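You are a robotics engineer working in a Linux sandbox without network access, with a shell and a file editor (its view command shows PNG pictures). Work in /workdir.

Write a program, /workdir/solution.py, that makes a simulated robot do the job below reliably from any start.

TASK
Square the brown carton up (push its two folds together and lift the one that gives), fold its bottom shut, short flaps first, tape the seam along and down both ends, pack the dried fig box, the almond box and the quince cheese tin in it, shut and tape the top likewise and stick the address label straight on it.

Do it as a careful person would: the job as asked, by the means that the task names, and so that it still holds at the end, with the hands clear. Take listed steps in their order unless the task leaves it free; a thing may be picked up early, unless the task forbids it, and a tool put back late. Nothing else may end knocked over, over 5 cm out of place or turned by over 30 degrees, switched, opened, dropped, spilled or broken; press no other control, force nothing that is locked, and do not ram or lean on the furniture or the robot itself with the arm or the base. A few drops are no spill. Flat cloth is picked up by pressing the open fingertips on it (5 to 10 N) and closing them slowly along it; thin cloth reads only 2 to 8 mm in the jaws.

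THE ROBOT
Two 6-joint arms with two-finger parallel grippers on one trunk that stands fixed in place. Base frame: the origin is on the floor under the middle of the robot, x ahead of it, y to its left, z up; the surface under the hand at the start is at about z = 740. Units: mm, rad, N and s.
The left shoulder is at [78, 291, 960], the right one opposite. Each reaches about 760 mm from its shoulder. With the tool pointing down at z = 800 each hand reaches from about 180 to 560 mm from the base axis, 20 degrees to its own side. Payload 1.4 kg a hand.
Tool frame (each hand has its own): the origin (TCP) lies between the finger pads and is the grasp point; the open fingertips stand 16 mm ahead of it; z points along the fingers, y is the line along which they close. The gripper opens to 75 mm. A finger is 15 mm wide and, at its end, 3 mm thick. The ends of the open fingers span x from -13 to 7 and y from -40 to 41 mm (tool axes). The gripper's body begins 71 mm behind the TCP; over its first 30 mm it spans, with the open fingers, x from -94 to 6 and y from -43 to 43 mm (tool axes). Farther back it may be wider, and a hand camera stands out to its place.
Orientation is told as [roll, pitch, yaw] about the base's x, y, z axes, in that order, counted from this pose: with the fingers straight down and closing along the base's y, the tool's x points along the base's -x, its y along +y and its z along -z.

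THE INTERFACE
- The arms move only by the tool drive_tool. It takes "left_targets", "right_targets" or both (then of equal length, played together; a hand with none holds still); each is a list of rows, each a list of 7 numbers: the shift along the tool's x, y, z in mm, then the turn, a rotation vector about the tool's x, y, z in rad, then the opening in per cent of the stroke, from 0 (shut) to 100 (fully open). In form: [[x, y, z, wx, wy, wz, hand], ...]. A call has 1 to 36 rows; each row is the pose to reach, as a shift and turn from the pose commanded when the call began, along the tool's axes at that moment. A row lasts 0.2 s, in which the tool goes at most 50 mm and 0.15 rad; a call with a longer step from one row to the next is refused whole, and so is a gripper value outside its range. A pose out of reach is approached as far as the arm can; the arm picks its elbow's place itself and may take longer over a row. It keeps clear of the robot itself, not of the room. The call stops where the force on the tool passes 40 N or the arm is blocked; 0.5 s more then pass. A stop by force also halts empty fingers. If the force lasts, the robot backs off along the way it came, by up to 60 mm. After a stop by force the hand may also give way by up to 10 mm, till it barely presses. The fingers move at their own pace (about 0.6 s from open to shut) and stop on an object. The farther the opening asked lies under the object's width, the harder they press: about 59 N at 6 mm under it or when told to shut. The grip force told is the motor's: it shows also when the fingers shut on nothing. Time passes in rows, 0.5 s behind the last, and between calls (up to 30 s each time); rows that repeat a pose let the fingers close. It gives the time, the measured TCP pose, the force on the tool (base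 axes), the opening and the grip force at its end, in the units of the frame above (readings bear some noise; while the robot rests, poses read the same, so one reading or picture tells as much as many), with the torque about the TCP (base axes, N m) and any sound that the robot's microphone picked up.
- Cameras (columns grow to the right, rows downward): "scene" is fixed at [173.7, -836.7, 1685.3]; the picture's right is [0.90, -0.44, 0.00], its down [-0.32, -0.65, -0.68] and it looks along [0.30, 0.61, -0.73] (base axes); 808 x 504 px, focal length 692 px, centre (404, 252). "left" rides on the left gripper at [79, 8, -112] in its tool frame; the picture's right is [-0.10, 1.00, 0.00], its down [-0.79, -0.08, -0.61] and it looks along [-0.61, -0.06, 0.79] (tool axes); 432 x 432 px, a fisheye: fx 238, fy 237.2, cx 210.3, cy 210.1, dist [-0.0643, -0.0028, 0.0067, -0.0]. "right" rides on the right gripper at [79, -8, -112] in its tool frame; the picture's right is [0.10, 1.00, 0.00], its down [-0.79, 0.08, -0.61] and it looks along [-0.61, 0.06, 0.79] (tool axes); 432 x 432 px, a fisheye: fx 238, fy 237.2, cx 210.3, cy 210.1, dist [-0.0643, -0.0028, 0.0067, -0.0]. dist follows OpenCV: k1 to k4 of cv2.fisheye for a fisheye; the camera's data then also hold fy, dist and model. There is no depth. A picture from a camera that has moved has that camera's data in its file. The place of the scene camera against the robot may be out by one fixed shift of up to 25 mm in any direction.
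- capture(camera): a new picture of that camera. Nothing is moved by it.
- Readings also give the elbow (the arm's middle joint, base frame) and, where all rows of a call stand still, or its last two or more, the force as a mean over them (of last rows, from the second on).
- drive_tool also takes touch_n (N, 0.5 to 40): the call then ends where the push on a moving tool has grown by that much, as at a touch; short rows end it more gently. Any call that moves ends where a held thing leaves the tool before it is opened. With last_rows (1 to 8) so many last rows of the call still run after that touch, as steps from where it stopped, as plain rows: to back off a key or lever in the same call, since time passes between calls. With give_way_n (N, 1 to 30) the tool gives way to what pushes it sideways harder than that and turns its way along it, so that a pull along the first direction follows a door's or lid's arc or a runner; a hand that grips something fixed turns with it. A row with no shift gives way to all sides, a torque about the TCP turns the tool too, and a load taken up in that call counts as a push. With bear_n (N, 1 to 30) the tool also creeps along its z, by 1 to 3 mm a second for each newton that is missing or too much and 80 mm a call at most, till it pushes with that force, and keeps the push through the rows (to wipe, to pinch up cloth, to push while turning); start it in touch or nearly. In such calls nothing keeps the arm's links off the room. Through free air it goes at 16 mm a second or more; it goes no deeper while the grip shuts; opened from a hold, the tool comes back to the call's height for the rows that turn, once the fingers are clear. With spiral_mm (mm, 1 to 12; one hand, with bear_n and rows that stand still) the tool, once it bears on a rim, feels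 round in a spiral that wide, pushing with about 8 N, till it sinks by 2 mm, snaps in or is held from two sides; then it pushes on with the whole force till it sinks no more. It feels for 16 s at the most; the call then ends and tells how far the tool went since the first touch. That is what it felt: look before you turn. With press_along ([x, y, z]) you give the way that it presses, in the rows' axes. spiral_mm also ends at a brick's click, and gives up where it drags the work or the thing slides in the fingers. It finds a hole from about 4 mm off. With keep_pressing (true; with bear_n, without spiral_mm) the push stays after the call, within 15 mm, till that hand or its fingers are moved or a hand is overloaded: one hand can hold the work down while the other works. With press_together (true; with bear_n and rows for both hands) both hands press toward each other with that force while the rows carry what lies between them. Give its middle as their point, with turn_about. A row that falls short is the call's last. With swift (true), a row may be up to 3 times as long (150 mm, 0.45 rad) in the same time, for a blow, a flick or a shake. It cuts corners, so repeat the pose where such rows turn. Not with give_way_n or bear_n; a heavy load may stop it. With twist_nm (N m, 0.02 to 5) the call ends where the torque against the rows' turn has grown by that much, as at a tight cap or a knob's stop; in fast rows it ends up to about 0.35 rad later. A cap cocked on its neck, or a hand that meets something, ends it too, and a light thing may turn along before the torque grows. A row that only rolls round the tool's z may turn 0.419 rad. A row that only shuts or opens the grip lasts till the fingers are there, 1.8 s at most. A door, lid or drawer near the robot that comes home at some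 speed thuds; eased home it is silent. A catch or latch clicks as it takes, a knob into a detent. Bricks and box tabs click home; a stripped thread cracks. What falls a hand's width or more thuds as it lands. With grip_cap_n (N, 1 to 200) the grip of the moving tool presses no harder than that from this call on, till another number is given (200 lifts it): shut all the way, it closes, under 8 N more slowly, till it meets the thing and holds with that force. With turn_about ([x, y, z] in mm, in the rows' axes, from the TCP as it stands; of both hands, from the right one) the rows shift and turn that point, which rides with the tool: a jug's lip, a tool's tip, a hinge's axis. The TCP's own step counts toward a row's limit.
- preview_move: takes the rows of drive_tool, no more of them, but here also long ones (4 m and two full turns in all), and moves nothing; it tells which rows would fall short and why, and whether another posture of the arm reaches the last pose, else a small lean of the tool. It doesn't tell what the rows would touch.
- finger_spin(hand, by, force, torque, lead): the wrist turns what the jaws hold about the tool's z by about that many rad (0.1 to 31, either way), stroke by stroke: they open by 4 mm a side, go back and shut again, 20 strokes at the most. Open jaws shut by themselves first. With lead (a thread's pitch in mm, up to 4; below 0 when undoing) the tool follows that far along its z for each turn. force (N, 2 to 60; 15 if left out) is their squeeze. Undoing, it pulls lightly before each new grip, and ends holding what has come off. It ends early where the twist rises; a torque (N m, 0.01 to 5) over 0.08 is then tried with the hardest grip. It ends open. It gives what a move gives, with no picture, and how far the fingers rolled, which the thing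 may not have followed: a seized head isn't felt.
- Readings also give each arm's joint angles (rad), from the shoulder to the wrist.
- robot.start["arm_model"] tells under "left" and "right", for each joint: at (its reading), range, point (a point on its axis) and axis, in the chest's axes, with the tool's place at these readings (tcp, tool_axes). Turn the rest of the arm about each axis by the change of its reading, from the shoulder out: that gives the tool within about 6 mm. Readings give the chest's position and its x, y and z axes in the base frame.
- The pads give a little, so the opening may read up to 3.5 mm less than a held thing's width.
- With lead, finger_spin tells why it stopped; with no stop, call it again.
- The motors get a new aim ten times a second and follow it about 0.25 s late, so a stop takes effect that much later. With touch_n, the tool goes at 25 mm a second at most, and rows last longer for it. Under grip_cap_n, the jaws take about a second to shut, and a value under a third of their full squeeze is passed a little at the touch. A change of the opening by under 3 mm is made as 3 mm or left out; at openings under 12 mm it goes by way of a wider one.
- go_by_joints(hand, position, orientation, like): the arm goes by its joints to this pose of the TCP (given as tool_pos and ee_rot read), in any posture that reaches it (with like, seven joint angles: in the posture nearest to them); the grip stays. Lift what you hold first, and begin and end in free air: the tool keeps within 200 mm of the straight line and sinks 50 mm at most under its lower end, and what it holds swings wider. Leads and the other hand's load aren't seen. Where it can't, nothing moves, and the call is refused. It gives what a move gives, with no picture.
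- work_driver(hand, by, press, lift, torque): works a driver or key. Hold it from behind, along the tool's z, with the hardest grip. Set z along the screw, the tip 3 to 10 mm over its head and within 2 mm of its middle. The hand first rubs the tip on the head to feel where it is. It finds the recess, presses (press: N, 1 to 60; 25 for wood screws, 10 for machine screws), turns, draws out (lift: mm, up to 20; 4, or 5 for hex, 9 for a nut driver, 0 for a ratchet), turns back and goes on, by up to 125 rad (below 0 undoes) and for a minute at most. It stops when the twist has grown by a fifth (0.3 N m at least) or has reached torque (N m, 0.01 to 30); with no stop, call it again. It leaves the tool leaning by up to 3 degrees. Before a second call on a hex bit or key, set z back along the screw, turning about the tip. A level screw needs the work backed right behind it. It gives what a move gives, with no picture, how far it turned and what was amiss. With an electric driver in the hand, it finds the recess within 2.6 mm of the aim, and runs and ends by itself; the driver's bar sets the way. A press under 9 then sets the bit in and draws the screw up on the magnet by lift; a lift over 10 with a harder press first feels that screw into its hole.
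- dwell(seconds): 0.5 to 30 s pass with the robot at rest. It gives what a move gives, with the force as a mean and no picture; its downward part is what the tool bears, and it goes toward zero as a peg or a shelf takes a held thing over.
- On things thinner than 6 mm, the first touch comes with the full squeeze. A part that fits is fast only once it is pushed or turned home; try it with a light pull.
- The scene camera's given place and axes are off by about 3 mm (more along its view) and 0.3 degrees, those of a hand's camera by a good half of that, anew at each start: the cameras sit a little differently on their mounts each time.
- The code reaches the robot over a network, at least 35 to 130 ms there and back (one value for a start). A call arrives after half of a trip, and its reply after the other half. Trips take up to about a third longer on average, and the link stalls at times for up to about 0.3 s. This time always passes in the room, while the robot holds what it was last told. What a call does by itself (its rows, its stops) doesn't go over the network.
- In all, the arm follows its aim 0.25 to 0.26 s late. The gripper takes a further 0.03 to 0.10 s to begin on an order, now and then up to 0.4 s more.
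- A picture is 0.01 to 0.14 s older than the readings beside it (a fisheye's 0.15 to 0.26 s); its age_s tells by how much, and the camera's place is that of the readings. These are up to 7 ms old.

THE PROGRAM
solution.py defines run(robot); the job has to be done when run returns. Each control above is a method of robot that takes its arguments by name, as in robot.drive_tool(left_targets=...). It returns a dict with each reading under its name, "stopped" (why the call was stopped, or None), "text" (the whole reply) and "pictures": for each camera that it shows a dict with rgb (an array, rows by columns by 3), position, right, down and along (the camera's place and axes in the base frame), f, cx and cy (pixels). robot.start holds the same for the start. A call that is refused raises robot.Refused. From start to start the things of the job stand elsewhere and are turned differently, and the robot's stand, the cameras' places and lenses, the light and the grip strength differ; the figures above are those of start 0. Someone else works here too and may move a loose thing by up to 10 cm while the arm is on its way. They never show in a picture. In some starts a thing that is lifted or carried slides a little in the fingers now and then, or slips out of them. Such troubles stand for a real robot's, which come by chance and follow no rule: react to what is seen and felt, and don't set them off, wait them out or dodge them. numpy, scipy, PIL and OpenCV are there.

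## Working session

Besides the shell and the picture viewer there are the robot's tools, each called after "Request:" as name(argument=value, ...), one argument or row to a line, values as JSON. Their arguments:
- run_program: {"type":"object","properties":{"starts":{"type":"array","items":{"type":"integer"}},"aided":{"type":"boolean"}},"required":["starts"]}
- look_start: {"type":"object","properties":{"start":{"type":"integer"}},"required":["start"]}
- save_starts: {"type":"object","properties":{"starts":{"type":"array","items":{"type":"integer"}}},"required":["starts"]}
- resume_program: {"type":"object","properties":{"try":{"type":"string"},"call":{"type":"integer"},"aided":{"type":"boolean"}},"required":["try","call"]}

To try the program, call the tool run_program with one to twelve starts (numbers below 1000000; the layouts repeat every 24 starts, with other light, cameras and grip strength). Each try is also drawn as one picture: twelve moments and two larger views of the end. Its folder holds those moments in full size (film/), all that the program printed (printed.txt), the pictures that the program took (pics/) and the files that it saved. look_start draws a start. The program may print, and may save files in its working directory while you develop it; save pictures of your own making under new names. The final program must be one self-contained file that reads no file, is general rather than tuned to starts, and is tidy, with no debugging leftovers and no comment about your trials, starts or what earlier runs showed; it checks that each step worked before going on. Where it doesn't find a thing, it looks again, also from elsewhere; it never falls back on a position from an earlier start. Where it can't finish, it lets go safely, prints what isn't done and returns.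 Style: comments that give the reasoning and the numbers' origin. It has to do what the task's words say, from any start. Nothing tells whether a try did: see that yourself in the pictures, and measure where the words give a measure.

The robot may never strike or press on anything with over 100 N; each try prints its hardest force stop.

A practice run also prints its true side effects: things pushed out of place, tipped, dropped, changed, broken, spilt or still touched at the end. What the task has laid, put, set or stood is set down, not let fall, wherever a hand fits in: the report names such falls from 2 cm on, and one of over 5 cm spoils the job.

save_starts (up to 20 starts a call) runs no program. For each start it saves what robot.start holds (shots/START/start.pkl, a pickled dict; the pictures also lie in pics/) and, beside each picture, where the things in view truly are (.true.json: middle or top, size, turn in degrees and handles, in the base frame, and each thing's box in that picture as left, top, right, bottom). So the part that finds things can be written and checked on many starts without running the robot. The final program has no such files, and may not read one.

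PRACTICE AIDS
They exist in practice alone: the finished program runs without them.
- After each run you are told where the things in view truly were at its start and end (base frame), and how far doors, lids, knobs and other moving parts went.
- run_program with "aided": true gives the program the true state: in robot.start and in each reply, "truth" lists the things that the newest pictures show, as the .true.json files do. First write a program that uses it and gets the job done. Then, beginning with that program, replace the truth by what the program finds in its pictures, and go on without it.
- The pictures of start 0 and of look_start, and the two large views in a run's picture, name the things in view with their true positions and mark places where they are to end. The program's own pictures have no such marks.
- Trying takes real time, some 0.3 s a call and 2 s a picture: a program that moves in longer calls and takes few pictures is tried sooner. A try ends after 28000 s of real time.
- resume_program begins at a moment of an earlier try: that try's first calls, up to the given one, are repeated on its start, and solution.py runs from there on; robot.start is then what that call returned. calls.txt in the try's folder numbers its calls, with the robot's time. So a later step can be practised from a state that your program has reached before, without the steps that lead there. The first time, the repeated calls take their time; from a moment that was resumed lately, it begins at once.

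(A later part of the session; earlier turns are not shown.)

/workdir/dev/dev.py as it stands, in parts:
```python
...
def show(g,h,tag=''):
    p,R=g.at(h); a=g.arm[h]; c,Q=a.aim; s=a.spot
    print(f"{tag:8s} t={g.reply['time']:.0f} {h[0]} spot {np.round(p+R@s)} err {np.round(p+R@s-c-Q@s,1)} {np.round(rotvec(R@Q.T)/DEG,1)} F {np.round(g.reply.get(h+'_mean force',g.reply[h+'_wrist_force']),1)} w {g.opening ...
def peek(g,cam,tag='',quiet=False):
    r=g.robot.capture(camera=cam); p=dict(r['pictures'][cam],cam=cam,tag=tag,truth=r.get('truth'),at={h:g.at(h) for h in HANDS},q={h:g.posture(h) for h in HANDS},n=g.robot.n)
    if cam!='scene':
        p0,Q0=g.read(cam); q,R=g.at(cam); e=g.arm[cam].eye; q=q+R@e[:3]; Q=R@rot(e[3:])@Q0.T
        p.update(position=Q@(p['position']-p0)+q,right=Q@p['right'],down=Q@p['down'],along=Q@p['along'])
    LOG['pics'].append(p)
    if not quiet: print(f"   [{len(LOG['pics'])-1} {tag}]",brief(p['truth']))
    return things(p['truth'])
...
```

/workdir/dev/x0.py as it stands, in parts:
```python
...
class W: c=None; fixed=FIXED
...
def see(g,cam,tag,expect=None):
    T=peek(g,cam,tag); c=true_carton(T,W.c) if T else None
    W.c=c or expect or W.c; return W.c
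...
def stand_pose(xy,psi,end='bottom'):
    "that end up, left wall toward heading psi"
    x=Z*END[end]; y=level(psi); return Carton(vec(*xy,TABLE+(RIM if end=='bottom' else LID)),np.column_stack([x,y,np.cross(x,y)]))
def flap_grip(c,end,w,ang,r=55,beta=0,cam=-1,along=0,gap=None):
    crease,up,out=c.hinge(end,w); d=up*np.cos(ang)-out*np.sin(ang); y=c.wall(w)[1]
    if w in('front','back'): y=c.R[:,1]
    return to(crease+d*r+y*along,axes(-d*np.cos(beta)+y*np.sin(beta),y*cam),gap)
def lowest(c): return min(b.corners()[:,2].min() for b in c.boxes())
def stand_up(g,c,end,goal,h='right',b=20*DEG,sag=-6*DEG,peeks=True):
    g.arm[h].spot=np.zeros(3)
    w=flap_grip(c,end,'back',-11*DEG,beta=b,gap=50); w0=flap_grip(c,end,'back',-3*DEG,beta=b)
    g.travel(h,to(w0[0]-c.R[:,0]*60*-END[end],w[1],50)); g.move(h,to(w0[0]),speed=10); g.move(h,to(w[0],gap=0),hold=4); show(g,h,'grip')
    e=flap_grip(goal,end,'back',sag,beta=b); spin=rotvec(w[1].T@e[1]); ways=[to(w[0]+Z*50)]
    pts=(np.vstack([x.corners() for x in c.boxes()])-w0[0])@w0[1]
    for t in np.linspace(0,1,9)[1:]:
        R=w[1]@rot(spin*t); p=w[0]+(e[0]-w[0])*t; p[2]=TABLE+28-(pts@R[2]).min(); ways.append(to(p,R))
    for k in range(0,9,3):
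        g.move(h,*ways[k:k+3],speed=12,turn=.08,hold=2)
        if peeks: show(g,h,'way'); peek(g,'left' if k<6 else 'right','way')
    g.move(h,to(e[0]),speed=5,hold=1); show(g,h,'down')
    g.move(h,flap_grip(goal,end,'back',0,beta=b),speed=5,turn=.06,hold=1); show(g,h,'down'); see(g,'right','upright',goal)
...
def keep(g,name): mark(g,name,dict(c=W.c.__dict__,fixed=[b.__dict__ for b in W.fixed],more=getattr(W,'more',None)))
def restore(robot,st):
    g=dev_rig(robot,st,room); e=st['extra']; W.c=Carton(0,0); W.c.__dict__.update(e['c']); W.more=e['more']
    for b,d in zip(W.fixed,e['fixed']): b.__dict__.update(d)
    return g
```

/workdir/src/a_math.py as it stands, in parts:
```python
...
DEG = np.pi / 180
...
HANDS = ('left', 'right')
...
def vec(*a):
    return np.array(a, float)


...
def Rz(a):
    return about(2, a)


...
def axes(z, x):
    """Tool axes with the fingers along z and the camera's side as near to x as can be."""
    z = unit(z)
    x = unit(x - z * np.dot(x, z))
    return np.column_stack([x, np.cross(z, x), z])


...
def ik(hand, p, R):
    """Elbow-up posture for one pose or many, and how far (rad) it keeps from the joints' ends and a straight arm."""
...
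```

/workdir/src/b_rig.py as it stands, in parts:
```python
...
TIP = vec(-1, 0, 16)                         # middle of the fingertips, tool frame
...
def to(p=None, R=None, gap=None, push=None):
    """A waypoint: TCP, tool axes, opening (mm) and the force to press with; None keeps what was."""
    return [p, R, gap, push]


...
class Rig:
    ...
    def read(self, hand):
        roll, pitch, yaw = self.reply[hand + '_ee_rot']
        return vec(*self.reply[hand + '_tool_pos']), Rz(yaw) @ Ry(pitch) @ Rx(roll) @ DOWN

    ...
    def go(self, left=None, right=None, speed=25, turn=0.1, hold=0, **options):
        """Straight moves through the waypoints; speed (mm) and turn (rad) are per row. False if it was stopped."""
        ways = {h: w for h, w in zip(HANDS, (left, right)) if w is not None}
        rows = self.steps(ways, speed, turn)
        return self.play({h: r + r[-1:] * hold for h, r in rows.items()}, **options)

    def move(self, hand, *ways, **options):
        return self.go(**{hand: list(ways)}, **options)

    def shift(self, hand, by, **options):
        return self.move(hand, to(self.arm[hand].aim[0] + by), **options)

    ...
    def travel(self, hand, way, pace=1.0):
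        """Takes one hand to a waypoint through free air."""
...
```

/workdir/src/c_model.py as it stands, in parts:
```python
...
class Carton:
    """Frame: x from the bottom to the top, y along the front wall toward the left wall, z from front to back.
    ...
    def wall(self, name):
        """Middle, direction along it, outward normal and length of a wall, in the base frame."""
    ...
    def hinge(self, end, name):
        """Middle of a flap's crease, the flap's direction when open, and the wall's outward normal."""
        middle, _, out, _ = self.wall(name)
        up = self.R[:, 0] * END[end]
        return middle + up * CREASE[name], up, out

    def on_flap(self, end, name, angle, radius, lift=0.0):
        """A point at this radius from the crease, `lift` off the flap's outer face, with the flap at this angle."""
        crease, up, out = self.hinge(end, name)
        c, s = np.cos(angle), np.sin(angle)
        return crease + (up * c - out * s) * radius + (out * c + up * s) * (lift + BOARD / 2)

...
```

```bash
cd /workdir && dev/L; cat dev/b.sh dev/sheet.py dev/fake.py
```

```text
box      t=8 l spot [351. 112. 744.] err [-2.   0.3 -1.9] [-0.1  0.2 -0.2] F [0.  0.7 1.5] w 51.8
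pin      t=33 l spot [360. -69. 740.] err [-3.3  1.3 -2.7] [ 0.3  1.  -0.3] F [-3.7  1.6 15.9] w 0.0
   [0 35] bB=-1 fB=-2 lB=0 rB=3 bT=0 fT=1 lT=0 rT=-0 rw=30 c=[492 -55 819] x[ 1.    0.   -0.01] y[-0.  1. -0.]
         t=52 r spot [378. -63. 844.] err [-1.7  0.8  7.4] [0.9 0.7 0.1] F [-2.2 -2.5  2.3] w 25.3
   [1 145] bB=2 fB=-1 lB=0 rB=4 bT=0 fT=1 rT=-0 rw=135 c=[491 -55 819] x[ 1.    0.   -0.01] y[-0.  1. -0.]
   [2 free] bB=2 fB=-0 lB=0 rB=2 bT=0 fT=1 rT=-0 rw=80 c=[491 -55 818] x[ 1.  0. -0.] y[-0.  1. -0.]
== mark squared call 25 t=67
grip     t=79 r spot [383. -79. 909.] err [1.4 0.6 4.9] [ 0.3 -0.8  0. ] F [-1.  -0.7 -2.4] w 2.6
down     t=92 r spot [400. -74. 985.] err [-3.8 -2.2  4.5] [ 0.1  0.6 -0.1] F [3.8 2.7 4.4] w 2.6
down     t=93 r spot [405. -65. 985.] err [-1.9  1.3  4.5] [ 0.5 -0.2  0.5] F [-4.6 -3.1 -1.8] w 2.6
   [3 upright] bB=-0 fB=0 lB=0 rB=1 bT=-0 lT=0 rT=-0 rw=79 c=[463 -13 873] x[-0.01  0.01 -1.  ] y[ 0.87 -0.49 -0.01]
== mark held call 35 t=93
out      t=96 r spot [388. -95. 966.] err [-5.1 -4.8 -7.6] [-1.4  1.7  0.1] F [ 3.5  1.8 -0.3] w 2.6
   [4 out] bB=-4 fB=0 lB=0 rB=1 bT=-1 lT=0 rT=-0 rw=79 c=[467 -10 894] x[ 0.19  0.36 -0.91] y[ 0.87 -0.5  -0.02]
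30       t=102 l spot [373.  13. 999.] err [-2.1 -0.8  1.3] [-0.3  0.3 -0.1] F [-5.   2.9 -2.7] w 0.0
         t=102 r spot [388. -95. 966.] err [-5.2 -5.1 -7.8] [-1.4  1.7  0.1] F [2.8 1.7 0.2] w 2.6
   [5 30] bB=-4 fB=0 lB=0 rB=2 bT=-1 lT=0 rT=-0 rw=67 c=[490 -33 888] x[ 0.18  0.35 -0.92] y[ 0.87 -0.5  -0.02]
60       t=105 l spot [393.   8. 978.] err [-2.8  0.3  1.2] [-0.2  0.3 -0.1] F [-0.8 -0.   2.2] w 0.0
         t=105 r spot [388. -96. 966.] err [-5.2 -5.2 -7.8] [-1.4  1.7  0.1] F [3.  1.7 0.1] w 2.6
   [6 60] bB=-4 fB=0 lB=0 rB=3 bT=-0 fT=1 rT=-0 rw=55 c=[506 -59 882] x[ 0.18  0.35 -0.92] y[ 0.87 -0.5  -0.02]
90       t=108 l spot [407.  12. 953.] err [-1.2 -0.1  3. ] [-0.4 -0.2 -0. ] F [-0.6 -0.6  2.7] w 0.0
         t=108 r spot [388. -96. 966.] err [-5.2 -5.3 -7.9] [-1.4  1.7  0.1] F [ 2.8  1.8 -0.2] w 2.6
   [7 90] bB=-4 fB=0 lB=0 rB=3 bT=-0 fT=1 rT=-0 rw=48 c=[513 -75 877] x[ 0.18  0.35 -0.92] y[ 0.87 -0.5  -0.02]
back     t=112 l spot [ 359.   24. 1004.] err [ 0.1  0.1 -1.2] [ 0.1 -0.1 -0.1] F [ 4.6 -3.2  2.5] w 0.0
   [8 back] bB=-3 fB=0 lB=0 rB=2 bT=-0 lT=0 rT=-0 rw=62 c=[497 -44 887] x[ 0.19  0.37 -0.91] y[ 0.87 -0.5  -0.02]
115      t=118 l spot [410.  22. 929.] err [ 1.  -2.5  2. ] [-0.8 -0.2 -0.3] F [ 2.5 -3.4  1.7] w 0.0
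         t=118 r spot [388. -96. 965.] err [-5.3 -5.9 -8.1] [-1.4  1.7  0. ] F [ 2.4  1.7 -0.3] w 2.6
   [9 115] bB=-4 fB=0 lB=0 rB=3 bT=-0 fT=1 rT=-0 rw=44 c=[516 -86 873] x[ 0.18  0.35 -0.92] y[ 0.87 -0.5  -0.02]
back     t=123 l spot [378.  14. 991.] err [-1.3  1.2 -3.3] [0.6 0.4 0.1] F [ 2.  -0.6 -0.1] w 0.0
   [10 back] bB=-2 fB=0 lB=0 rB=2 bT=-0 fT=1 rT=-0 rw=62 c=[498 -44 888] x[ 0.2   0.37 -0.91] y[ 0.87 -0.5  -0.02]
135      t=128 l spot [403.  37. 912.] err [-0.4 -0.5 -0.8] [-0.2  0.1 -0. ] F [ 3.8 -4.2  1.4] w 0.0
         t=128 r spot [387. -96. 965.] err [-5.5 -6.1 -8.2] [-1.4  1.7  0. ] F [ 2.2  1.1 -0.7] w 2.6
   [11 135] bB=-4 fB=0 lB=0 rB=2 bT=1 fT=1 rT=-0 rw=45 c=[516 -84 874] x[ 0.18  0.35 -0.92] y[ 0.87 -0.5  -0.02]
back     t=133 l spot [393.   9. 977.] err [-0.   0.9 -3.4] [ 0.3  0.  -0.2] F [ 1.3 -0.3 -1.5] w 0.0
   [12 back] bB=-2 fB=0 lB=0 rB=2 bT=1 fT=1 rT=-0 rw=55 c=[507 -59 884] x[ 0.2   0.38 -0.9 ] y[ 0.87 -0.5  -0.02]
== mark one call 54 t=133
#!/bin/bash
# usage: b.sh exp.py [run mark]
cd /workdir
cat src/[a-c]*.py dev/dev.py $1 > solution.py
python3 - "$2" "$3" >> solution.py <<'G'
import sys,pickle,glob
st=None;n=0
if sys.argv[1]:
    run=glob.glob(f'/workdir/runs/{sys.argv[1]}*')[0]; d=pickle.load(open(run+'/log.pkl','rb'))
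    _,n,st=[m for m in d['marks'] if m[0]==sys.argv[2]][-1]; print('resume',run.split('/')[-1],'call',n,file=sys.stderr)
print(f'ST={st!r}\nN0={n}')
G
python3 -c "import ast;ast.parse(open('/workdir/solution.py').read())"
import sys,pickle,glob,numpy as np,cv2
from PIL import Image
# usage: sheet.py [run|last] cols scale idx[:x0,y0,x1,y1]...
run=sys.argv[1]
run=sorted(glob.glob('/workdir/runs/*'))[-1] if run=='last' else glob.glob(f'/workdir/runs/{run}*')[0]
d=pickle.load(open(run+'/log.pkl','rb')); cols=int(sys.argv[2]); H=int(sys.argv[3])
sel=sys.argv[4:] or [str(i) for i in range(len(d['pics']))]
ims=[]
for a in sel:
    i,*c=a.split(':'); p=d['pics'][int(i)]; im=p['rgb']
    if c: x0,y0,x1,y1=map(int,c[0].split(',')); im=im[y0:y1,x0:x1]
    im=cv2.resize(im,(int(im.shape[1]*H/im.shape[0]),H),interpolation=cv2.INTER_CUBIC if H>im.shape[0] else cv2.INTER_AREA)
    cv2.putText(im,f"{i} {p['tag']}",(4,16),0,.55,(255,255,0),2); ims.append(im)
rows=[np.hstack(ims[i:i+cols]) for i in range(0,len(ims),cols)]
W=max(r.shape[1] for r in rows)
Image.fromarray(np.vstack([np.pad(r,((0,0),(0,W-r.shape[1]),(0,0))) for r in rows])).save('/workdir/v/s.png')
print(run,len(d['pics']),W,H*len(rows))
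# offline stand-in for the robot: follows commands exactly; reports arm-arm and reach problems
import sys,pickle,numpy as np
src=open('/workdir/solution.py').read(); ns={}; exec(src,ns); globals().update(ns)
class Fake:
    Refused=RuntimeError
    def __init__(s):
        s.start=pickle.load(open('/workdir/shots/6/start.pkl','rb')); s.r={k:v for k,v in s.start.items()}
        if ns['ST']:
            st=pickle.loads(ns['ST'])
            for h in HANDS: s.put(h,*st['arm'][h]['sent'])
            s.start=dict(s.r)
    def put(s,h,p,R): s.r[h+'_tool_pos']=list(p); s.r[h+'_ee_rot']=list(Rotation.from_matrix(R@DOWN).as_euler('xyz'))
    def drive_tool(s,**kw):
        for h in HANDS:
            t=kw.get(h+'_targets')
            if t is None: continue
            t=np.array(t); d=np.diff(np.vstack([np.zeros(7),t]),axis=0)
            if np.linalg.norm(d[:,:3],axis=1).max()>50 or np.linalg.norm(d[:,3:6],axis=1).max()>.15: print('TOO LONG ROW',h,np.linalg.norm(d[:,:3],axis=1).max(),np.linalg.norm(d[:,3:6],axis=1).max())
            e=s.r[h+'_ee_rot']; R=Rz(e[2])@Ry(e[1])@Rx(e[0])@DOWN; s.put(h,s.r[h+'_tool_pos']+R@t[-1,:3],R@rot(t[-1,3:6])); n=len(t); s.r[h+'_grip_width']=t[-1,6]*.75
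        s.r['time']+=n*.2+.6; s.r['stopped']=None; return dict(s.r)
    def dwell(s,seconds): s.r['time']+=seconds; return dict(s.r)
    def capture(s,camera): return dict(s.r,truth=None)
play=ns['Rig'].play
def checked(g,rows,**kw):
    q={h:g.arm[h].joints(np.array([r[0] for r in rows[h]]),np.array([r[1] for r in rows[h]])) if h in rows else g.arm[h].joints(*g.arm[h].aim) for h in HANDS}
    b={h:g.arm[h].balls(q[h],rows[h][-1][2] if h in rows else None) for h in HANDS}; ap=apart(b['left'],b['right'])
    m={h[0]:round(g.arm[h].reach(np.array([r[0] for r in rows[h]]),np.array([r[1] for r in rows[h]])),2) for h in rows}
    ob={h[0]:round(clear_of(b[h],ns.get('FIXED',[]))) for h in rows}
    if ap<15 or min(m.values())<.12 or min(ob.values())<10: print(f'   !! t={g.reply["time"]:.0f} apart {ap:.0f} reach {m} obst {ob}',file=sys.stdout)
    return play(g,rows,**kw)
ns['Rig'].play=checked; ns['DRY']=True
np.set_printoptions(suppress=True,precision=2,linewidth=200)
ns['peek']=lambda *a,**k:{}; ns['show']=lambda *a,**k:None
spy=ns['Spy'](Fake()); ns['exp'](spy,pickle.loads(ns['ST']) if ns['ST'] else None)
```

View /workdir/runs/028_start6/film.png

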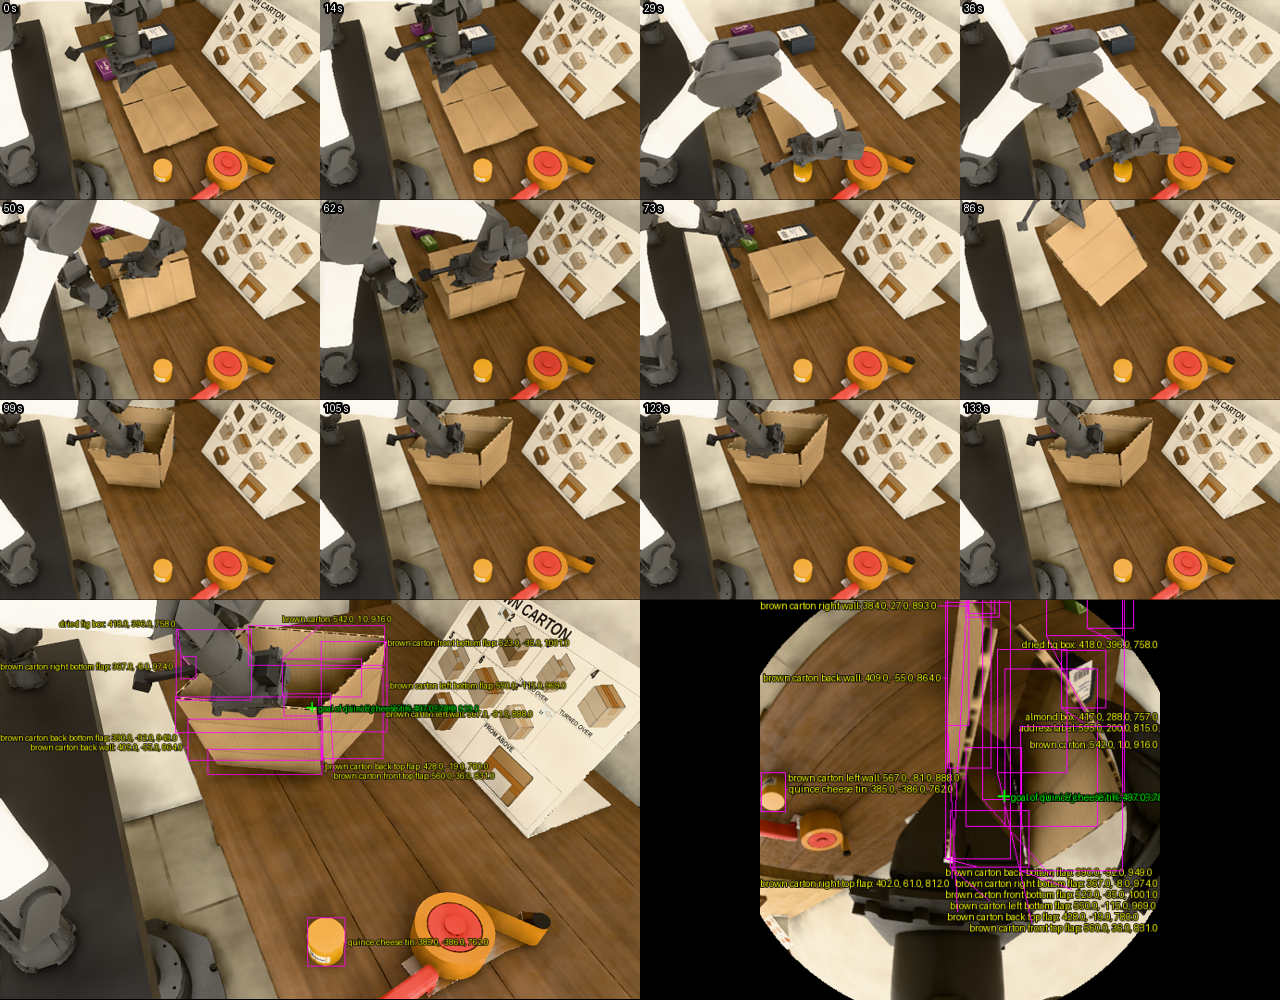

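```bash
cd /workdir
cat >> dev/x0.py <<'E'
ENDS=np.array([(6,0,16),(-10,0,16)])
def press_way(c,end,w,a,lean,cam,r=58,lift=0,gap=None,side=0):
    "fingertips on the flap's outer face; tool leans outward; cam=+1 camera outward"
    crease,up,out=c.hinge(end,w); R=axes(-up*np.cos(lean)-out*np.sin(lean),cam*(out*np.cos(lean)-up*np.sin(lean)))
    n=out*np.cos(a)+up*np.sin(a); P=c.on_flap(end,w,a,r,lift)+c.wall(w)[1]*side
    p=P-R@TIP; return to(p-n*((p+ENDS@R.T-P)@n).min(),R,gap)
def lean_for(a,cam): return np.interp(a/DEG,[0,90,135],[55,35,35] if cam>0 else [50,15,-2])*DEG
E
cat > dev/x5.py <<'E'
def exp(robot,st):
    g=restore(robot,st)
    goal=stand_pose((425,0),-45*DEG); stand_up(g,W.c,'bottom',goal,peeks=False)
    g.move('right',to(gap=40),hold=2); g.shift('right',vec(0,0,42),speed=10); c=see(g,'right','free',goal); g.arm['right'].spot=TIP
    keep(g,'stood')
    job={'left':('right',1),'right':('left',-1)}
    way=lambda h,a,**k:press_way(c,'bottom',job[h][0],a*DEG,lean_for(a*DEG,job[h][1]),job[h][1],**k)
    for h in ('right','left'): g.travel(h,way(h,0,lift=25,gap=60))
    g.go(**{h:[way(h,0,lift=2)] for h in HANDS},speed=8)
    a0=0
    for a1 in (20,50,90,115,135):
        g.go(**{h:[way(h,a) for a in list(np.arange(a0,a1,10))+[a1]] for h in HANDS},speed=6,hold=2); show(g,'left',f'{a1}'); show(g,'right'); peek(g,'right',f'{a1}')
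        a0=a1
        if a1 in(90,135):
            g.go(**{h:[way(h,a) for a in np.arange(a1,a1-81,-10)] for h in HANDS},speed=8,hold=2); peek(g,'right','back'); a0=a1-80
    keep(g,'short')
E
dev/B dev/x5.py 028 squared
```

```text
   !! t=19 apart 157 reach {'r': 0.03} obst {'r': 312}
   !! t=23 apart 184 reach {'r': 0.11} obst {'r': 311}
   !! t=25 apart 171 reach {'r': 0.03} obst {'r': 307}
   !! t=27 apart 171 reach {'r': 0.03} obst {'r': 290}
   !! t=28 apart 171 reach {'r': -0.17} obst {'r': 295}
== mark stood call 11 t=29
Traceback (most recent call last):
  File "/workdir/dev/fake.py", line 34, in <module>
    spy=ns['Spy'](Fake()); ns['exp'](spy,pickle.loads(ns['ST']) if ns['ST'] else None)
                           ~~~~~~~~~^^^^^^^^^^^^^^^^^^^^^^^^^^^^^^^^^^^^^^^^^^^^^^^^^^
  File "<string>", line 754, in exp
  File "<string>", line 475, in travel
GiveUp: the right arm cannot reach [ 531. -106.  992.]resume 028_start6 call 25
```

```bash
cd /workdir && cat dev/env.py; cat > /tmp/s.py <<'E'
exec(open('/workdir/dev/env.py').read())
np.set_printoptions(suppress=True,precision=2,linewidth=200)
def m(h,ways): return min(ik(h,w[0],w[1])[1] for w in ways)
for psi in (90,0,-30,-45,-60):
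  for xy in ((400,0),(430,0),(460,0),(430,-50),(430,50)):
    c=stand_pose(xy,psi*DEG); s=f'{psi} {xy} grip '
    for b in (-20,0,20,35):
        w=flap_grip(c,'bottom','back',0,beta=b*DEG); s+=f"{m('right',[w,to(w[0]+30*Z,w[1])]):.2f} "
    for kind in (('left','right'),('front','back')):
        ws=sorted(kind,key=lambda w:c.hinge('bottom',w)[0][1])
        for h,w in zip(('right','left'),ws):
            s+=f'| {h[0]}:{w[0]} '
            for cam in (1,-1):
                s+=f"{m(h,[press_way(c,'bottom',w,a*DEG,lean_for(a*DEG,cam),cam) for a in (0,45,90,135)[:4 if w in('left','right') else 3]]):.2f} "
    print(s)
E
python3 /tmp/s.py
```

```text
import glob
for f in sorted(glob.glob('/workdir/src/[a-c]*.py'))+['/workdir/dev/dev.py','/workdir/dev/x0.py']: exec(open(f).read())
np.set_printoptions(suppress=True,precision=2,linewidth=200)
90 (400, 0) grip -1.41 -1.05 -0.63 -0.29 | r:r 0.46 -0.05 | l:l 0.46 -0.05 | r:b -2.04 -2.22 | l:f 0.55 -0.19 
90 (430, 0) grip -1.60 -1.26 -0.85 -0.52 | r:r 0.46 -0.01 | l:l 0.46 -0.01 | r:b -2.29 -2.49 | l:f 0.59 -0.25 
90 (460, 0) grip -1.81 -1.47 -1.08 -0.76 | r:r 0.44 0.02 | l:l 0.44 0.02 | r:b -2.55 -2.76 | l:f 0.64 -0.30 
90 (430, -50) grip -1.30 -1.00 -0.66 -0.37 | r:r 0.30 0.10 | l:l 0.50 -0.11 | r:b -2.09 -2.30 | l:f 0.56 -0.17 
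90 (430, 50) grip -1.93 -1.54 -1.08 -0.71 | r:r 0.50 -0.11 | l:l 0.30 0.10 | r:b -2.52 -2.71 | l:f 0.64 -0.34 
0 (400, 0) grip -0.69 -0.31 0.29 0.63 | r:l -2.28 -2.48 | l:r 0.51 -0.19 | r:b 0.49 -0.04 | l:f 0.49 -0.04 
0 (430, 0) grip -0.93 -0.45 0.24 0.63 | r:l -2.54 -2.75 | l:r 0.55 -0.25 | r:b 0.48 -0.01 | l:f 0.48 -0.01 
0 (460, 0) grip -1.17 -0.67 0.16 0.61 | r:l -2.80 -3.02 | l:r 0.59 -0.30 | r:b 0.48 0.03 | l:f 0.48 0.03 
0 (430, -50) grip -0.76 -0.39 0.32 0.69 | r:l -2.35 -2.56 | l:r 0.53 -0.17 | r:b 0.41 0.11 | l:f 0.53 -0.11 
0 (430, 50) grip -1.13 -0.67 0.10 0.54 | r:l -2.76 -2.96 | l:r 0.59 -0.34 | r:b 0.53 -0.11 | l:f 0.41 0.11 
-30 (400, 0) grip -0.29 -0.06 0.12 0.23 | r:l -1.52 -1.61 | l:r 0.69 -0.83 | r:b 0.83 -0.67 | l:f -0.61 -0.39 
-30 (430, 0) grip -0.54 -0.16 0.09 0.24 | r:l -1.79 -1.89 | l:r 0.74 -0.89 | r:b 0.90 -0.63 | l:f -0.61 -0.52 
-30 (460, 0) grip -0.56 -0.39 0.04 0.23 | r:l -2.06 -2.18 | l:r 0.80 -0.93 | r:b 0.87 -0.59 | l:f -0.84 -0.77 
-30 (430, -50) grip -0.41 -0.07 0.19 0.36 | r:l -1.68 -1.80 | l:r 0.86 -0.79 | r:b 0.78 -0.51 | l:f -0.63 -0.53 
-30 (430, 50) grip -0.49 -0.39 -0.06 0.08 | r:l -1.93 -2.01 | l:r 0.64 -0.99 | r:b 0.91 -0.73 | l:f -0.72 -0.61 
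-45 (400, 0) grip -0.07 -0.01 -0.01 -0.04 | r:l -1.00 -1.01 | l:r 0.66 -1.00 | r:b 0.75 -1.00 | l:f -0.86 -0.85 
-45 (430, 0) grip -0.17 -0.08 -0.04 -0.05 | r:l -1.27 -1.30 | l:r 0.72 -0.95 | r:b 0.82 -0.95 | l:f -1.13 -1.13 
-45 (460, 0) grip -0.39 -0.20 -0.10 -0.07 | r:l -1.55 -1.59 | l:r 0.80 -0.91 | r:b 0.91 -0.91 | l:f -1.40 -1.42 
-45 (430, -50) grip -0.15 -0.01 0.07 0.10 | r:l -1.21 -1.26 | l:r 0.81 -1.05 | r:b 0.76 -0.84 | l:f -1.25 -1.23 
-45 (430, 50) grip -0.26 -0.22 -0.23 -0.28 | r:l -1.37 -1.37 | l:r 0.67 -0.84 | r:b 0.92 -1.05 | l:f -1.05 -1.08 
-60 (400, 0) grip 0.11 0.01 -0.15 -0.33 | r:l -0.66 -0.57 | l:r 0.75 -0.67 | r:b 0.78 -0.83 | l:f -1.34 -1.41 
-60 (430, 0) grip 0.05 -0.04 -0.19 -0.37 | r:l -0.66 -0.61 | l:r 0.84 -0.63 | r:b 0.83 -0.89 | l:f -1.60 -1.69 
-60 (460, 0) grip -0.04 -0.13 -0.28 -0.52 | r:l -0.94 -0.90 | l:r 0.83 -0.59 | r:b 0.90 -0.94 | l:f -1.88 -1.97 
-60 (430, -50) grip 0.04 0.02 -0.06 -0.17 | r:l -0.75 -0.63 | l:r 0.89 -0.73 | r:b 0.73 -0.99 | l:f -1.76 -1.82 
-60 (430, 50) grip 0.03 -0.15 -0.51 -0.62 | r:l -0.71 -0.64 | l:r 0.72 -0.51 | r:b 0.92 -0.80 | l:f -1.48 -1.58 
```

```bash
cd /workdir && cat > /tmp/s.py <<'E'
exec(open('/workdir/dev/env.py').read())
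def m(h,ways): return min(ik(h,w[0],w[1])[1] for w in ways)
c0=Carton(vec(490,-55,818.6),np.eye(3))
for al in (0,-40):
  print('along',al,'start',[round(float(m('right',[flap_grip(c0,'bottom','back',-.1,beta=b*DEG,along=al)])),2) for b in (20,35,45,55,65)])
  for psi in (90,75,45,0,-15,-30):
    s=f'{psi:4d} '
    for xy in ((400,0),(430,0),(430,-40)):
        c=stand_pose(xy,psi*DEG); s+=f' | {xy} '
        for b in (20,35,45,55,65):
            w=flap_grip(c,'bottom','back',0,beta=b*DEG,along=al); s+=f"{m('right',[w,to(w[0]+30*Z,w[1])]):5.2f} "
    print(s)
E
python3 /tmp/s.py
```

```text
along 0 start [-0.04, -0.2, -0.27, -0.3, -0.3]
  90  | (400, 0) -0.63 -0.29  0.32  0.56  0.40  | (430, 0) -0.85 -0.52 -0.29  0.32  0.39  | (430, -40) -0.69 -0.40  0.04  0.40  0.34 
  75  | (400, 0) -0.45  0.37  0.67  0.71  0.59  | (430, 0) -0.67 -0.07  0.48  0.69  0.57  | (430, -40) -0.52  0.22  0.56  0.64  0.50 
  45  | (400, 0)  0.18  0.69  0.99  1.11  0.91  | (430, 0) -0.29  0.63  0.95  1.13  1.02  | (430, -40)  0.12  0.65  0.95  1.05  0.97 
   0  | (400, 0)  0.29  0.63  0.87  0.79  0.68  | (430, 0)  0.24  0.63  0.88  0.84  0.73  | (430, -40)  0.31  0.68  0.93  0.91  0.79 
 -15  | (400, 0)  0.23  0.47  0.63  0.56  0.40  | (430, 0)  0.19  0.47  0.66  0.60  0.44  | (430, -40)  0.26  0.55  0.74  0.65  0.50 
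 -30  | (400, 0)  0.12  0.23  0.29  0.33  0.27  | (430, 0)  0.09  0.24  0.33  0.41  0.28  | (430, -40)  0.17  0.34  0.44  0.48  0.30 
along -40 start [-0.17, -0.32, -0.39, -0.4, -0.36]
  90  | (400, 0) -0.47  0.10  0.34  0.52  0.35  | (430, 0) -0.69 -0.40  0.04  0.40  0.34  | (430, -40) -0.56 -0.31  0.13  0.33  0.30 
  75  | (400, 0) -0.05  0.42  0.67  0.66  0.53  | (430, 0) -0.45  0.31  0.59  0.65  0.51  | (430, -40) -0.32  0.32  0.55  0.59  0.44 
  45  | (400, 0)  0.31  0.73  1.00  0.96  0.77  | (430, 0)  0.23  0.70  0.98  1.07  0.87  | (430, -40)  0.28  0.70  0.97  1.01  0.83 
   0  | (400, 0)  0.33  0.62  0.82  0.73  0.59  | (430, 0)  0.30  0.63  0.86  0.78  0.66  | (430, -40)  0.35  0.68  0.90  0.85  0.70 
 -15  | (400, 0)  0.23  0.42  0.54  0.51  0.33  | (430, 0)  0.22  0.44  0.60  0.54  0.37  | (430, -40)  0.28  0.51  0.68  0.58  0.42 
 -30  | (400, 0)  0.10  0.16  0.17  0.16  0.09  | (430, 0)  0.09  0.18  0.22  0.25  0.24  | (430, -40)  0.16  0.27  0.34  0.39  0.27 
```

```bash
cd /workdir && cat > /tmp/s.py <<'E'
exec(open('/workdir/dev/env.py').read())
def m(h,ways): return min(ik(h,w[0],w[1])[1] for w in ways)
for x,y,yaw in ((460,-55,0),(490,-55,0),(490,0,0),(490,-55,-20),(490,-55,20)):
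  c0=Carton(vec(x,y,818.6),Rz(yaw*DEG))
  for t in (11,20,30):
    print(x,y,yaw,'tilt',t,[round(float(m('right',[flap_grip(c0,'bottom','back',-t*DEG,beta=b*DEG)])),2) for b in (20,35,45,55,65)])
print(ik('right',*flap_grip(c0,'bottom','back',-11*DEG,beta=55*DEG)[:2])[0]/DEG)
E
python3 /tmp/s.py
```

```text
460 -55 0 tilt 11 [0.21, -0.01, -0.12, -0.2, -0.24]
460 -55 0 tilt 20 [0.39, 0.24, 0.18, 0.16, 0.1]
460 -55 0 tilt 30 [0.51, 0.35, 0.28, 0.24, 0.24]
490 -55 0 tilt 11 [0.22, 0.04, -0.05, -0.1, -0.13]
490 -55 0 tilt 20 [0.45, 0.32, 0.27, 0.25, 0.18]
490 -55 0 tilt 30 [0.58, 0.43, 0.37, 0.34, 0.35]
490 0 0 tilt 11 [0.36, 0.17, 0.08, 0.01, -0.04]
490 0 0 tilt 20 [0.65, 0.5, 0.41, 0.31, 0.22]
490 0 0 tilt 30 [0.77, 0.6, 0.52, 0.47, 0.46]
490 -55 -20 tilt 11 [0.33, 0.33, 0.17, 0.04, -0.07]
490 -55 -20 tilt 20 [0.43, 0.63, 0.49, 0.32, 0.17]
490 -55 -20 tilt 30 [0.57, 0.71, 0.58, 0.47, 0.4]
490 -55 20 tilt 11 [0.0, -0.01, 0.03, 0.12, 0.09]
490 -55 20 tilt 20 [0.24, 0.24, 0.28, 0.34, 0.11]
490 -55 20 tilt 30 [0.39, 0.38, 0.42, 0.35, 0.13]
[ 13.71  26.3  157.88 -81.08  28.85 -92.48]
```

```bash
cd /workdir && python3 - <<'E'
s=open('dev/x0.py').read()
s=s.replace("def stand_up(g,c,end,goal,h='right',b=20*DEG,sag=-6*DEG,peeks=True):","def stand_up(g,c,end,goal,h='right',b=52*DEG,sag=-3*DEG,peeks=True,tilt=20*DEG):")
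s=s.replace("w=flap_grip(c,end,'back',-11*DEG,beta=b,gap=50); w0=flap_grip(c,end,'back',-3*DEG,beta=b)","w=flap_grip(c,end,'back',-tilt,beta=b,gap=50); w0=flap_grip(c,end,'back',-3*DEG,beta=b); w[0]=w0[0]+8*Z")
open('dev/x0.py','w').write(s)
s=open('dev/x5.py').read()
s=s.replace("(425,0),-45*DEG","(430,0),82*DEG").replace("{'left':('right',1),'right':('left',-1)}","{'left':('left',1),'right':('right',1)}").replace("vec(0,0,42),speed=10","vec(0,-20,42),speed=10")
open('dev/x5.py','w').write(s)
E
dev/B dev/x5.py 028 squared
```

```text
   !! t=0 apart 129 reach {'r': 0.04} obst {'r': 159}
   !! t=8 apart 298 reach {'r': 0.07} obst {'r': 154}
== mark stood call 11 t=26
== mark short call 22 t=57resume 028_start6 call 25
```

Request:
resume_program(
  try="028_start6",
  call=25,
  aided=true,
)

```text
start 6: the program ran to its end; ended at 97 s after 14 calls; force stops 0; side effects: none; picture: runs/029_start6/film.png
truly, at the start (base frame, mm): dried fig box middle [353.0, 113.0, 758.0], turned -84.0 degrees; brown carton inside top [440.0, -55.0, 818.0], turned -90.0 degrees; almond box middle [417.0, 288.0, 757.0], turned -80.0 degrees; quince cheese tin middle [385.0, -385.0, 762.0], turned -90.0 degrees; address label middle [595.0, 200.0, 815.0], turned -90.0 degrees; brown carton back bottom flap middle [396.0, -205.0, 751.0], turned to 0.0 degrees (shut 90.0, open 0.0); brown carton right bottom flap middle [400.0, -235.0, 744.0], turned to -0.0 degrees (shut 90.0, open 0.0); brown carton back wall middle [490.0, -205.0, 751.0], turned to 178.0 degrees (shut 90.0, open 0.0); brown carton front bottom flap middle [396.0, -55.0, 742.0], turned to 0.0 degrees (shut 90.0, open 0.0); brown carton right wall middle [490.0, -235.0, 744.0], turned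 to 2.0 degrees (shut 90.0, open 0.0); brown carton left bottom flap middle [400.0, -25.0, 748.0], turned to 0.0 degrees (shut 90.0, open 0.0); brown carton left wall middle [490.0, -25.0, 748.0], turned to 2.0 degrees (shut 90.0, open 0.0); brown carton back top flap middle [584.0, -205.0, 751.0], turned to 0.0 degrees (shut 90.0, open 0.0); brown carton right top flap middle [580.0, -235.0, 744.0], turned to -0.0 degrees (shut 90.0, open 0.0); label feeder middle [621.0, 200.0, 777.0], turned -90.0 degrees; brown carton front top flap middle [584.0, -55.0, 742.0], turned to 0.0 degrees (shut 90.0, open 0.0)
truly, at the end (base frame, mm): brown carton middle [362.0, 35.0, 871.0], turned -98.0 degrees; dried fig box middle [418.0, 396.0, 758.0], turned 10.0 degrees; brown carton inside top [438.0, 24.0, 921.0], turned -98.0 degrees; almond box middle [417.0, 288.0, 757.0], turned -80.0 degrees; quince cheese tin middle [385.0, -386.0, 762.0], turned -91.0 degrees; address label middle [595.0, 200.0, 815.0], turned -90.0 degrees; brown carton right bottom flap middle [420.0, -94.0, 961.0], turned to 1.4 degrees (shut 90.0, open 0.0); brown carton right wall middle [420.0, -94.0, 871.0], turned to 80.2 degrees (shut 90.0, open 0.0); brown carton back bottom flap middle [509.0, -12.0, 965.0], turned to -0.4 degrees (shut 90.0, open 0.0); brown carton front bottom flap middle [362.0, 35.0, 965.0], turned to 0.1 degrees (shut 90.0, open 0.0); brown carton left bottom flap middle [451.0, 117.0, 961.0], turned to 0.0 degrees (shut 90.0, open 0.0); brown carton back wall middle [509.0, -12.0, 871.0], turned to 99.8 degrees (shut 90.0, open 0.0); brown carton right top flap middle [420.0, -94.0, 782.0], turned to -0.0 degrees (shut 90.0, open 0.0); brown carton left wall middle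 [451.0, 117.0, 871.0], turned to 80.2 degrees (shut 90.0, open 0.0); brown carton back top flap middle [509.0, -12.0, 778.0], turned to 0.0 degrees (shut 90.0, open 0.0); brown carton front top flap middle [363.0, 35.0, 778.0], turned to 1.3 degrees (shut 90.0, open 0.0)
truly, parts that move: brown carton back bottom flap turns from 90 (shut) to 0 (open) degrees: 0 at the start, -10.5 to 3.5 on the way, -0.4 at the end; brown carton right bottom flap turns from 90 (shut) to 0 (open) degrees: -0 at the start, -0 to 5.9 on the way, 1.4 at the end; brown carton back wall turns from 90 (shut) to 0 (open) degrees: 178 at the start, 45 to 178 on the way, 99.8 at the end; brown carton front bottom flap turns from 90 (shut) to 0 (open) degrees: 0 at the start, -2 to 0.8 on the way, 0.1 at the end; brown carton right wall turns from 90 (shut) to 0 (open) degrees: 2 at the start, 2 to 135 on the way, 80.2 at the end; brown carton left bottom flap turns from 90 (shut) to 0 (open) degrees: 0 at the start, 0 to 0 on the way, 0 at the end; brown carton left wall turns from 90 (shut) to 0 (open) degrees: 2 at the start, 2 to 135 on the way, 80.2 at the end; brown carton back top flap turns from 90 (shut) to 0 (open) degrees: 0 at the start, 0 to 0 on the way, 0 at the end
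```

```bash
cd /workdir && dev/L
```

```text
grip     t=80 r spot [386. -78. 921.] err [ 5.2  1.9 16.2] [ 0.8 -3.9  0.2] F [-1.  -0.  -1.1] w 2.6
down     t=90 r spot [511. -12. 987.] err [ 2.3 -1.4  6.4] [ 0.  -0.5 -0.2] F [5.6 1.6 3.8] w 2.6
down     t=91 r spot [509. -12. 985.] err [ 3.  -1.   4.5] [ 0.8 -0.7 -0. ] F [ 0.8 -2.1  0.8] w 2.6
   [0 upright] bB=1 fB=0 lB=0 rB=1 bT=0 fT=1 lT=0 rT=-0 rw=80 c=[438  24 872] x[ 0. -0. -1.] y[ 0.14  0.99 -0.  ]
   [1 free] bB=-0 fB=0 lB=0 rB=1 bT=0 lT=0 rT=-0 rw=80 c=[438  24 871] x[ 0.  0. -1.] y[0.14 0.99 0.  ]
== mark stood call 38 t=95
Traceback (most recent call last):
  File "solution.py", line 628, in run
    try: exp(spy,pickle.loads(ST) if ST else None)
         ~~~^^^^^^^^^^^^^^^^^^^^^^^^^^^^^^^^^^^^^^
  File "solution.py", line 754, in exp
    for h in ('right','left'): g.travel(h,way(h,0,lift=25,gap=60))
                               ~~~~~~~~^^^^^^^^^^^^^^^^^^^^^^^^^^^
  File "solution.py", line 475, in travel
    raise GiveUp(f'the {hand} arm cannot reach {np.round(way[0])}')
<run_path>.GiveUp: the left arm cannot reach [465. 160. 990.]
```

```bash
cd /workdir && cat > dev/x5.py <<'E'
def exp(robot,st):
    g=restore(robot,st); c=W.c
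    mid=(c.wall('left')[0]+c.wall('right')[0])/2; c=stand_pose(mid[:2],88*DEG)
    job={'left':('left',1),'right':('right',1)}
    way=lambda h,a,**k:press_way(c,'bottom',job[h][0],a*DEG,lean_for(a*DEG,job[h][1]),job[h][1],**k)
    for h in ('right','left'): g.travel(h,way(h,0,lift=30,gap=60))
    g.go(**{h:[way(h,0,lift=2)] for h in HANDS},speed=6)
    a0=0
    for a1 in (10,30,60,90,115,135):
        g.go(**{h:[way(h,a) for a in list(np.arange(a0,a1,10))+[a1]] for h in HANDS},speed=6,hold=2); show(g,'left',f'{a1}'); show(g,'right'); peek(g,'right',f'{a1}')
        a0=a1
        if a1 in(90,135):
            g.go(**{h:[way(h,a) for a in np.arange(a1,a1-81,-10)] for h in HANDS},speed=8,hold=2); peek(g,'right','back'); a0=a1-80
    keep(g,'short')
E
dev/B dev/x5.py 029 stood
```

```text
== mark short call 11 t=32resume 029_start6 call 38
```

Request:
resume_program(
  try="029_start6",
  call=38,
  aided=true,
)

```text
start 6: the program ran to its end; ended at 129 s after 19 calls; force stops 0; side effects: parcel back bottom is still touched; parcel front bottom is still touched; parcel left bottom is still touched; parcel right bottom is still touched; picture: runs/030_start6/film.png
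truly, at the start (base frame, mm): dried fig box middle [353.0, 113.0, 758.0], turned -84.0 degrees; brown carton inside top [440.0, -55.0, 818.0], turned -90.0 degrees; almond box middle [417.0, 288.0, 757.0], turned -80.0 degrees; quince cheese tin middle [385.0, -385.0, 762.0], turned -90.0 degrees; address label middle [595.0, 200.0, 815.0], turned -90.0 degrees; brown carton back bottom flap middle [396.0, -205.0, 751.0], turned to 0.0 degrees (shut 90.0, open 0.0); brown carton right bottom flap middle [400.0, -235.0, 744.0], turned to -0.0 degrees (shut 90.0, open 0.0); brown carton back wall middle [490.0, -205.0, 751.0], turned to 178.0 degrees (shut 90.0, open 0.0); brown carton front bottom flap middle [396.0, -55.0, 742.0], turned to 0.0 degrees (shut 90.0, open 0.0); brown carton right wall middle [490.0, -235.0, 744.0], turned to 2.0 degrees (shut 90.0, open 0.0); brown carton left bottom flap middle [400.0, -25.0, 748.0], turned to 0.0 degrees (shut 90.0, open 0.0); brown carton left wall middle [490.0, -25.0, 748.0], turned to 2.0 degrees (shut 90.0, open 0.0); brown carton back top flap middle [584.0, -205.0, 751.0], turned to 0.0 degrees (shut 90.0, open 0.0); brown carton right top flap middle [580.0, -235.0, 744.0], turned to -0.0 degrees (shut 90.0, open 0.0); label feeder middle [621.0, 200.0, 777.0], turned -90.0 degrees; brown carton front top flap middle [584.0, -55.0, 742.0], turned to 0.0 degrees (shut 90.0, open 0.0)
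truly, at the end (base frame, mm): brown carton middle [369.0, -25.0, 871.0], turned -13.0 degrees; dried fig box middle [418.0, 396.0, 758.0], turned 10.0 degrees; quince cheese tin middle [385.0, -386.0, 762.0], turned -91.0 degrees; brown carton front bottom flap middle [369.0, -27.0, 965.0], turned to -2.3 degrees (shut 90.0, open 0.0); brown carton back bottom flap middle [504.0, 48.0, 965.0], turned to -3.0 degrees (shut 90.0, open 0.0); brown carton right bottom flap middle [540.0, -15.0, 961.0], turned to -0.4 degrees (shut 90.0, open 0.0); brown carton left bottom flap middle [333.0, 36.0, 961.0], turned to -0.9 degrees (shut 90.0, open 0.0); brown carton back wall middle [503.0, 46.0, 872.0], turned to 140.2 degrees (shut 90.0, open 0.0); brown carton right wall middle [540.0, -15.0, 871.0], turned to 39.8 degrees (shut 90.0, open 0.0); brown carton left wall middle [333.0, 36.0, 871.0], turned to 39.8 degrees (shut 90.0, open 0.0); brown carton front top flap middle [369.0, -24.0, 778.0], turned to 2.0 degrees (shut 90.0, open 0.0); brown carton right top flap middle [539.0, -15.0, 782.0], turned to -0.0 degrees (shut 90.0, open 0.0); brown carton left top flap middle [333.0, 36.0, 782.0], turned to -0.1 degrees (shut 90.0, open 0.0); label feeder middle [621.0, 200.0, 777.0], turned -90.0 degrees
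truly, parts that move: brown carton back bottom flap turns from 90 (shut) to 0 (open) degrees: 0 at the start, -10.5 to 1.6 on the way, -3 at the end; brown carton right bottom flap turns from 90 (shut) to 0 (open) degrees: -0 at the start, -0.4 to 5.6 on the way, -0.4 at the end; brown carton back wall turns from 90 (shut) to 0 (open) degrees: 178 at the start, 99.5 to 178 on the way, 140.2 at the end; brown carton front bottom flap turns from 90 (shut) to 0 (open) degrees: 0 at the start, -3.5 to 0.1 on the way, -2.3 at the end; brown carton right wall turns from 90 (shut) to 0 (open) degrees: 2 at the start, 2 to 80.5 on the way, 39.8 at the end; brown carton left bottom flap turns from 90 (shut) to 0 (open) degrees: 0 at the start, -2.1 to 5.1 on the way, -0.9 at the end; brown carton left wall turns from 90 (shut) to 0 (open) degrees: 2 at the start, 2 to 80.5 on the way, 39.8 at the end; brown carton back top flap turns from 90 (shut) to 0 (open) degrees: 0 at the start, -8 to 0.3 on the way, 0.3 at the end
```

```bash
cd /workdir && dev/L
```

```text
10       t=105 l spot [440. 118. 977.] err [ 0.8  4.4 -3.4] [0.5 0.1 0.3] F [-0.6  2.1 -2.7] w 59.7
         t=105 r spot [433. -95. 980.] err [ 0.7 -4.1 -0.9] [-0.7  0.1 -0.5] F [-5.4 -1.9 -1.6] w 59.6
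   [0 10] bB=-0 fB=0 lB=4 rB=4 bT=0 lT=0 rT=-0 rw=79 c=[434  25 871] x[-0.  0. -1.] y[-0.15  0.99  0.  ]
30       t=107 l spot [439.  96. 973.] err [ 0.5  3.8 -1.3] [ 0.7 -0.3  0.3] F [-4.7  2.8 -1.2] w 59.7
         t=107 r spot [434. -74. 973.] err [ 1.7 -4.5 -1.1] [-0.6  0.1 -0.6] F [-5.8 -2.6 -2. ] w 59.6
   [1 30] bB=-0 fB=-1 lB=5 rB=3 bT=0 lT=0 rT=-0 rw=52 c=[396  56 871] x[-0. -0. -1.] y[-0.62  0.78 -0.  ]
60       t=110 l spot [434.  71. 964.] err [-3.1  1.7 10.2] [-1.2  0.5  0.7] F [-4.9  3.6  1.9] w 59.7
         t=110 r spot [433. -54. 950.] err [-0.6 -6.9 -4.1] [-1.4  0.6 -0.8] F [-6.3 -3.6 -2.6] w 59.6
   [2 60] bB=-2 fB=-2 lB=4 rB=2 bT=-1 fT=-0 rT=-0 rw=34 c=[377  75 871] x[ 0. -0. -1.] y[-0.81  0.59 -0.  ]
90       t=112 l spot [433.  57. 959.] err [-3.9 -2.8 30.2] [-3.7  0.3  1.1] F [-1.2  4.6  9.8] w 59.8
         t=112 r spot [438. -46. 937.] err [ 4.4 -8.2  8.4] [-0.2 -0.6 -1.4] F [-0.7 -3.9  2.9] w 59.7
   [3 90] bB=-4 fB=-4 lB=5 rB=6 bT=-4 fT=-2 rT=-0 rw=25 c=[375  83 871] x[-0. -0. -1.] y[-0.85  0.52 -0.  ]
   [4 back] bB=-3 fB=-1 lB=0 rB=1 bT=0 fT=-1 rT=-0 rw=57 c=[403  25 871] x[ 0.  0. -1.] y[-0.9   0.44 -0.  ]
115      t=122 l spot [451.  46. 968.] err [ 13.5 -16.4  62.8] [-9.4 -3.   2.9] F [ 1.6  3.4 20.7] w 59.7
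         t=122 r spot [449. -22. 965.] err [15.5 17.2 59.8] [ 6.8 -7.5  2.1] F [-3.9 -3.  15.8] w 59.4
   [5 115] bB=-6 fB=-0 lB=-0 rB=2 bT=-5 fT=-9 rT=-0 rw=22 c=[384  67 871] x[ 0.    0.01 -1.  ] y[-0.99  0.15  0.  ]
135      t=125 l spot [452.  42. 965.] err [ 14.  -28.8  77.5] [-13.3  -3.2   2.3] F [ 1.2  3.3 23.7] w 59.7
         t=125 r spot [450. -22. 954.] err [16.5 26.6 66.4] [ 9.7 -7.4  2.7] F [-3.8 -2.2 16.1] w 59.3
   [6 135] bB=-6 fB=-3 lB=-2 rB=0 bT=-8 fT=-11 rT=-0 rw=20 c=[384  70 871] x[ 0.    0.01 -1.  ] y[-0.99  0.14  0.  ]
   [7 back] bB=-3 fB=-2 lB=-1 rB=-0 bT=0 fT=2 rT=-0 rw=40 c=[386  50 871] x[-0.  0. -1.] y[-0.97  0.22  0.  ]
== mark short call 57 t=129
```

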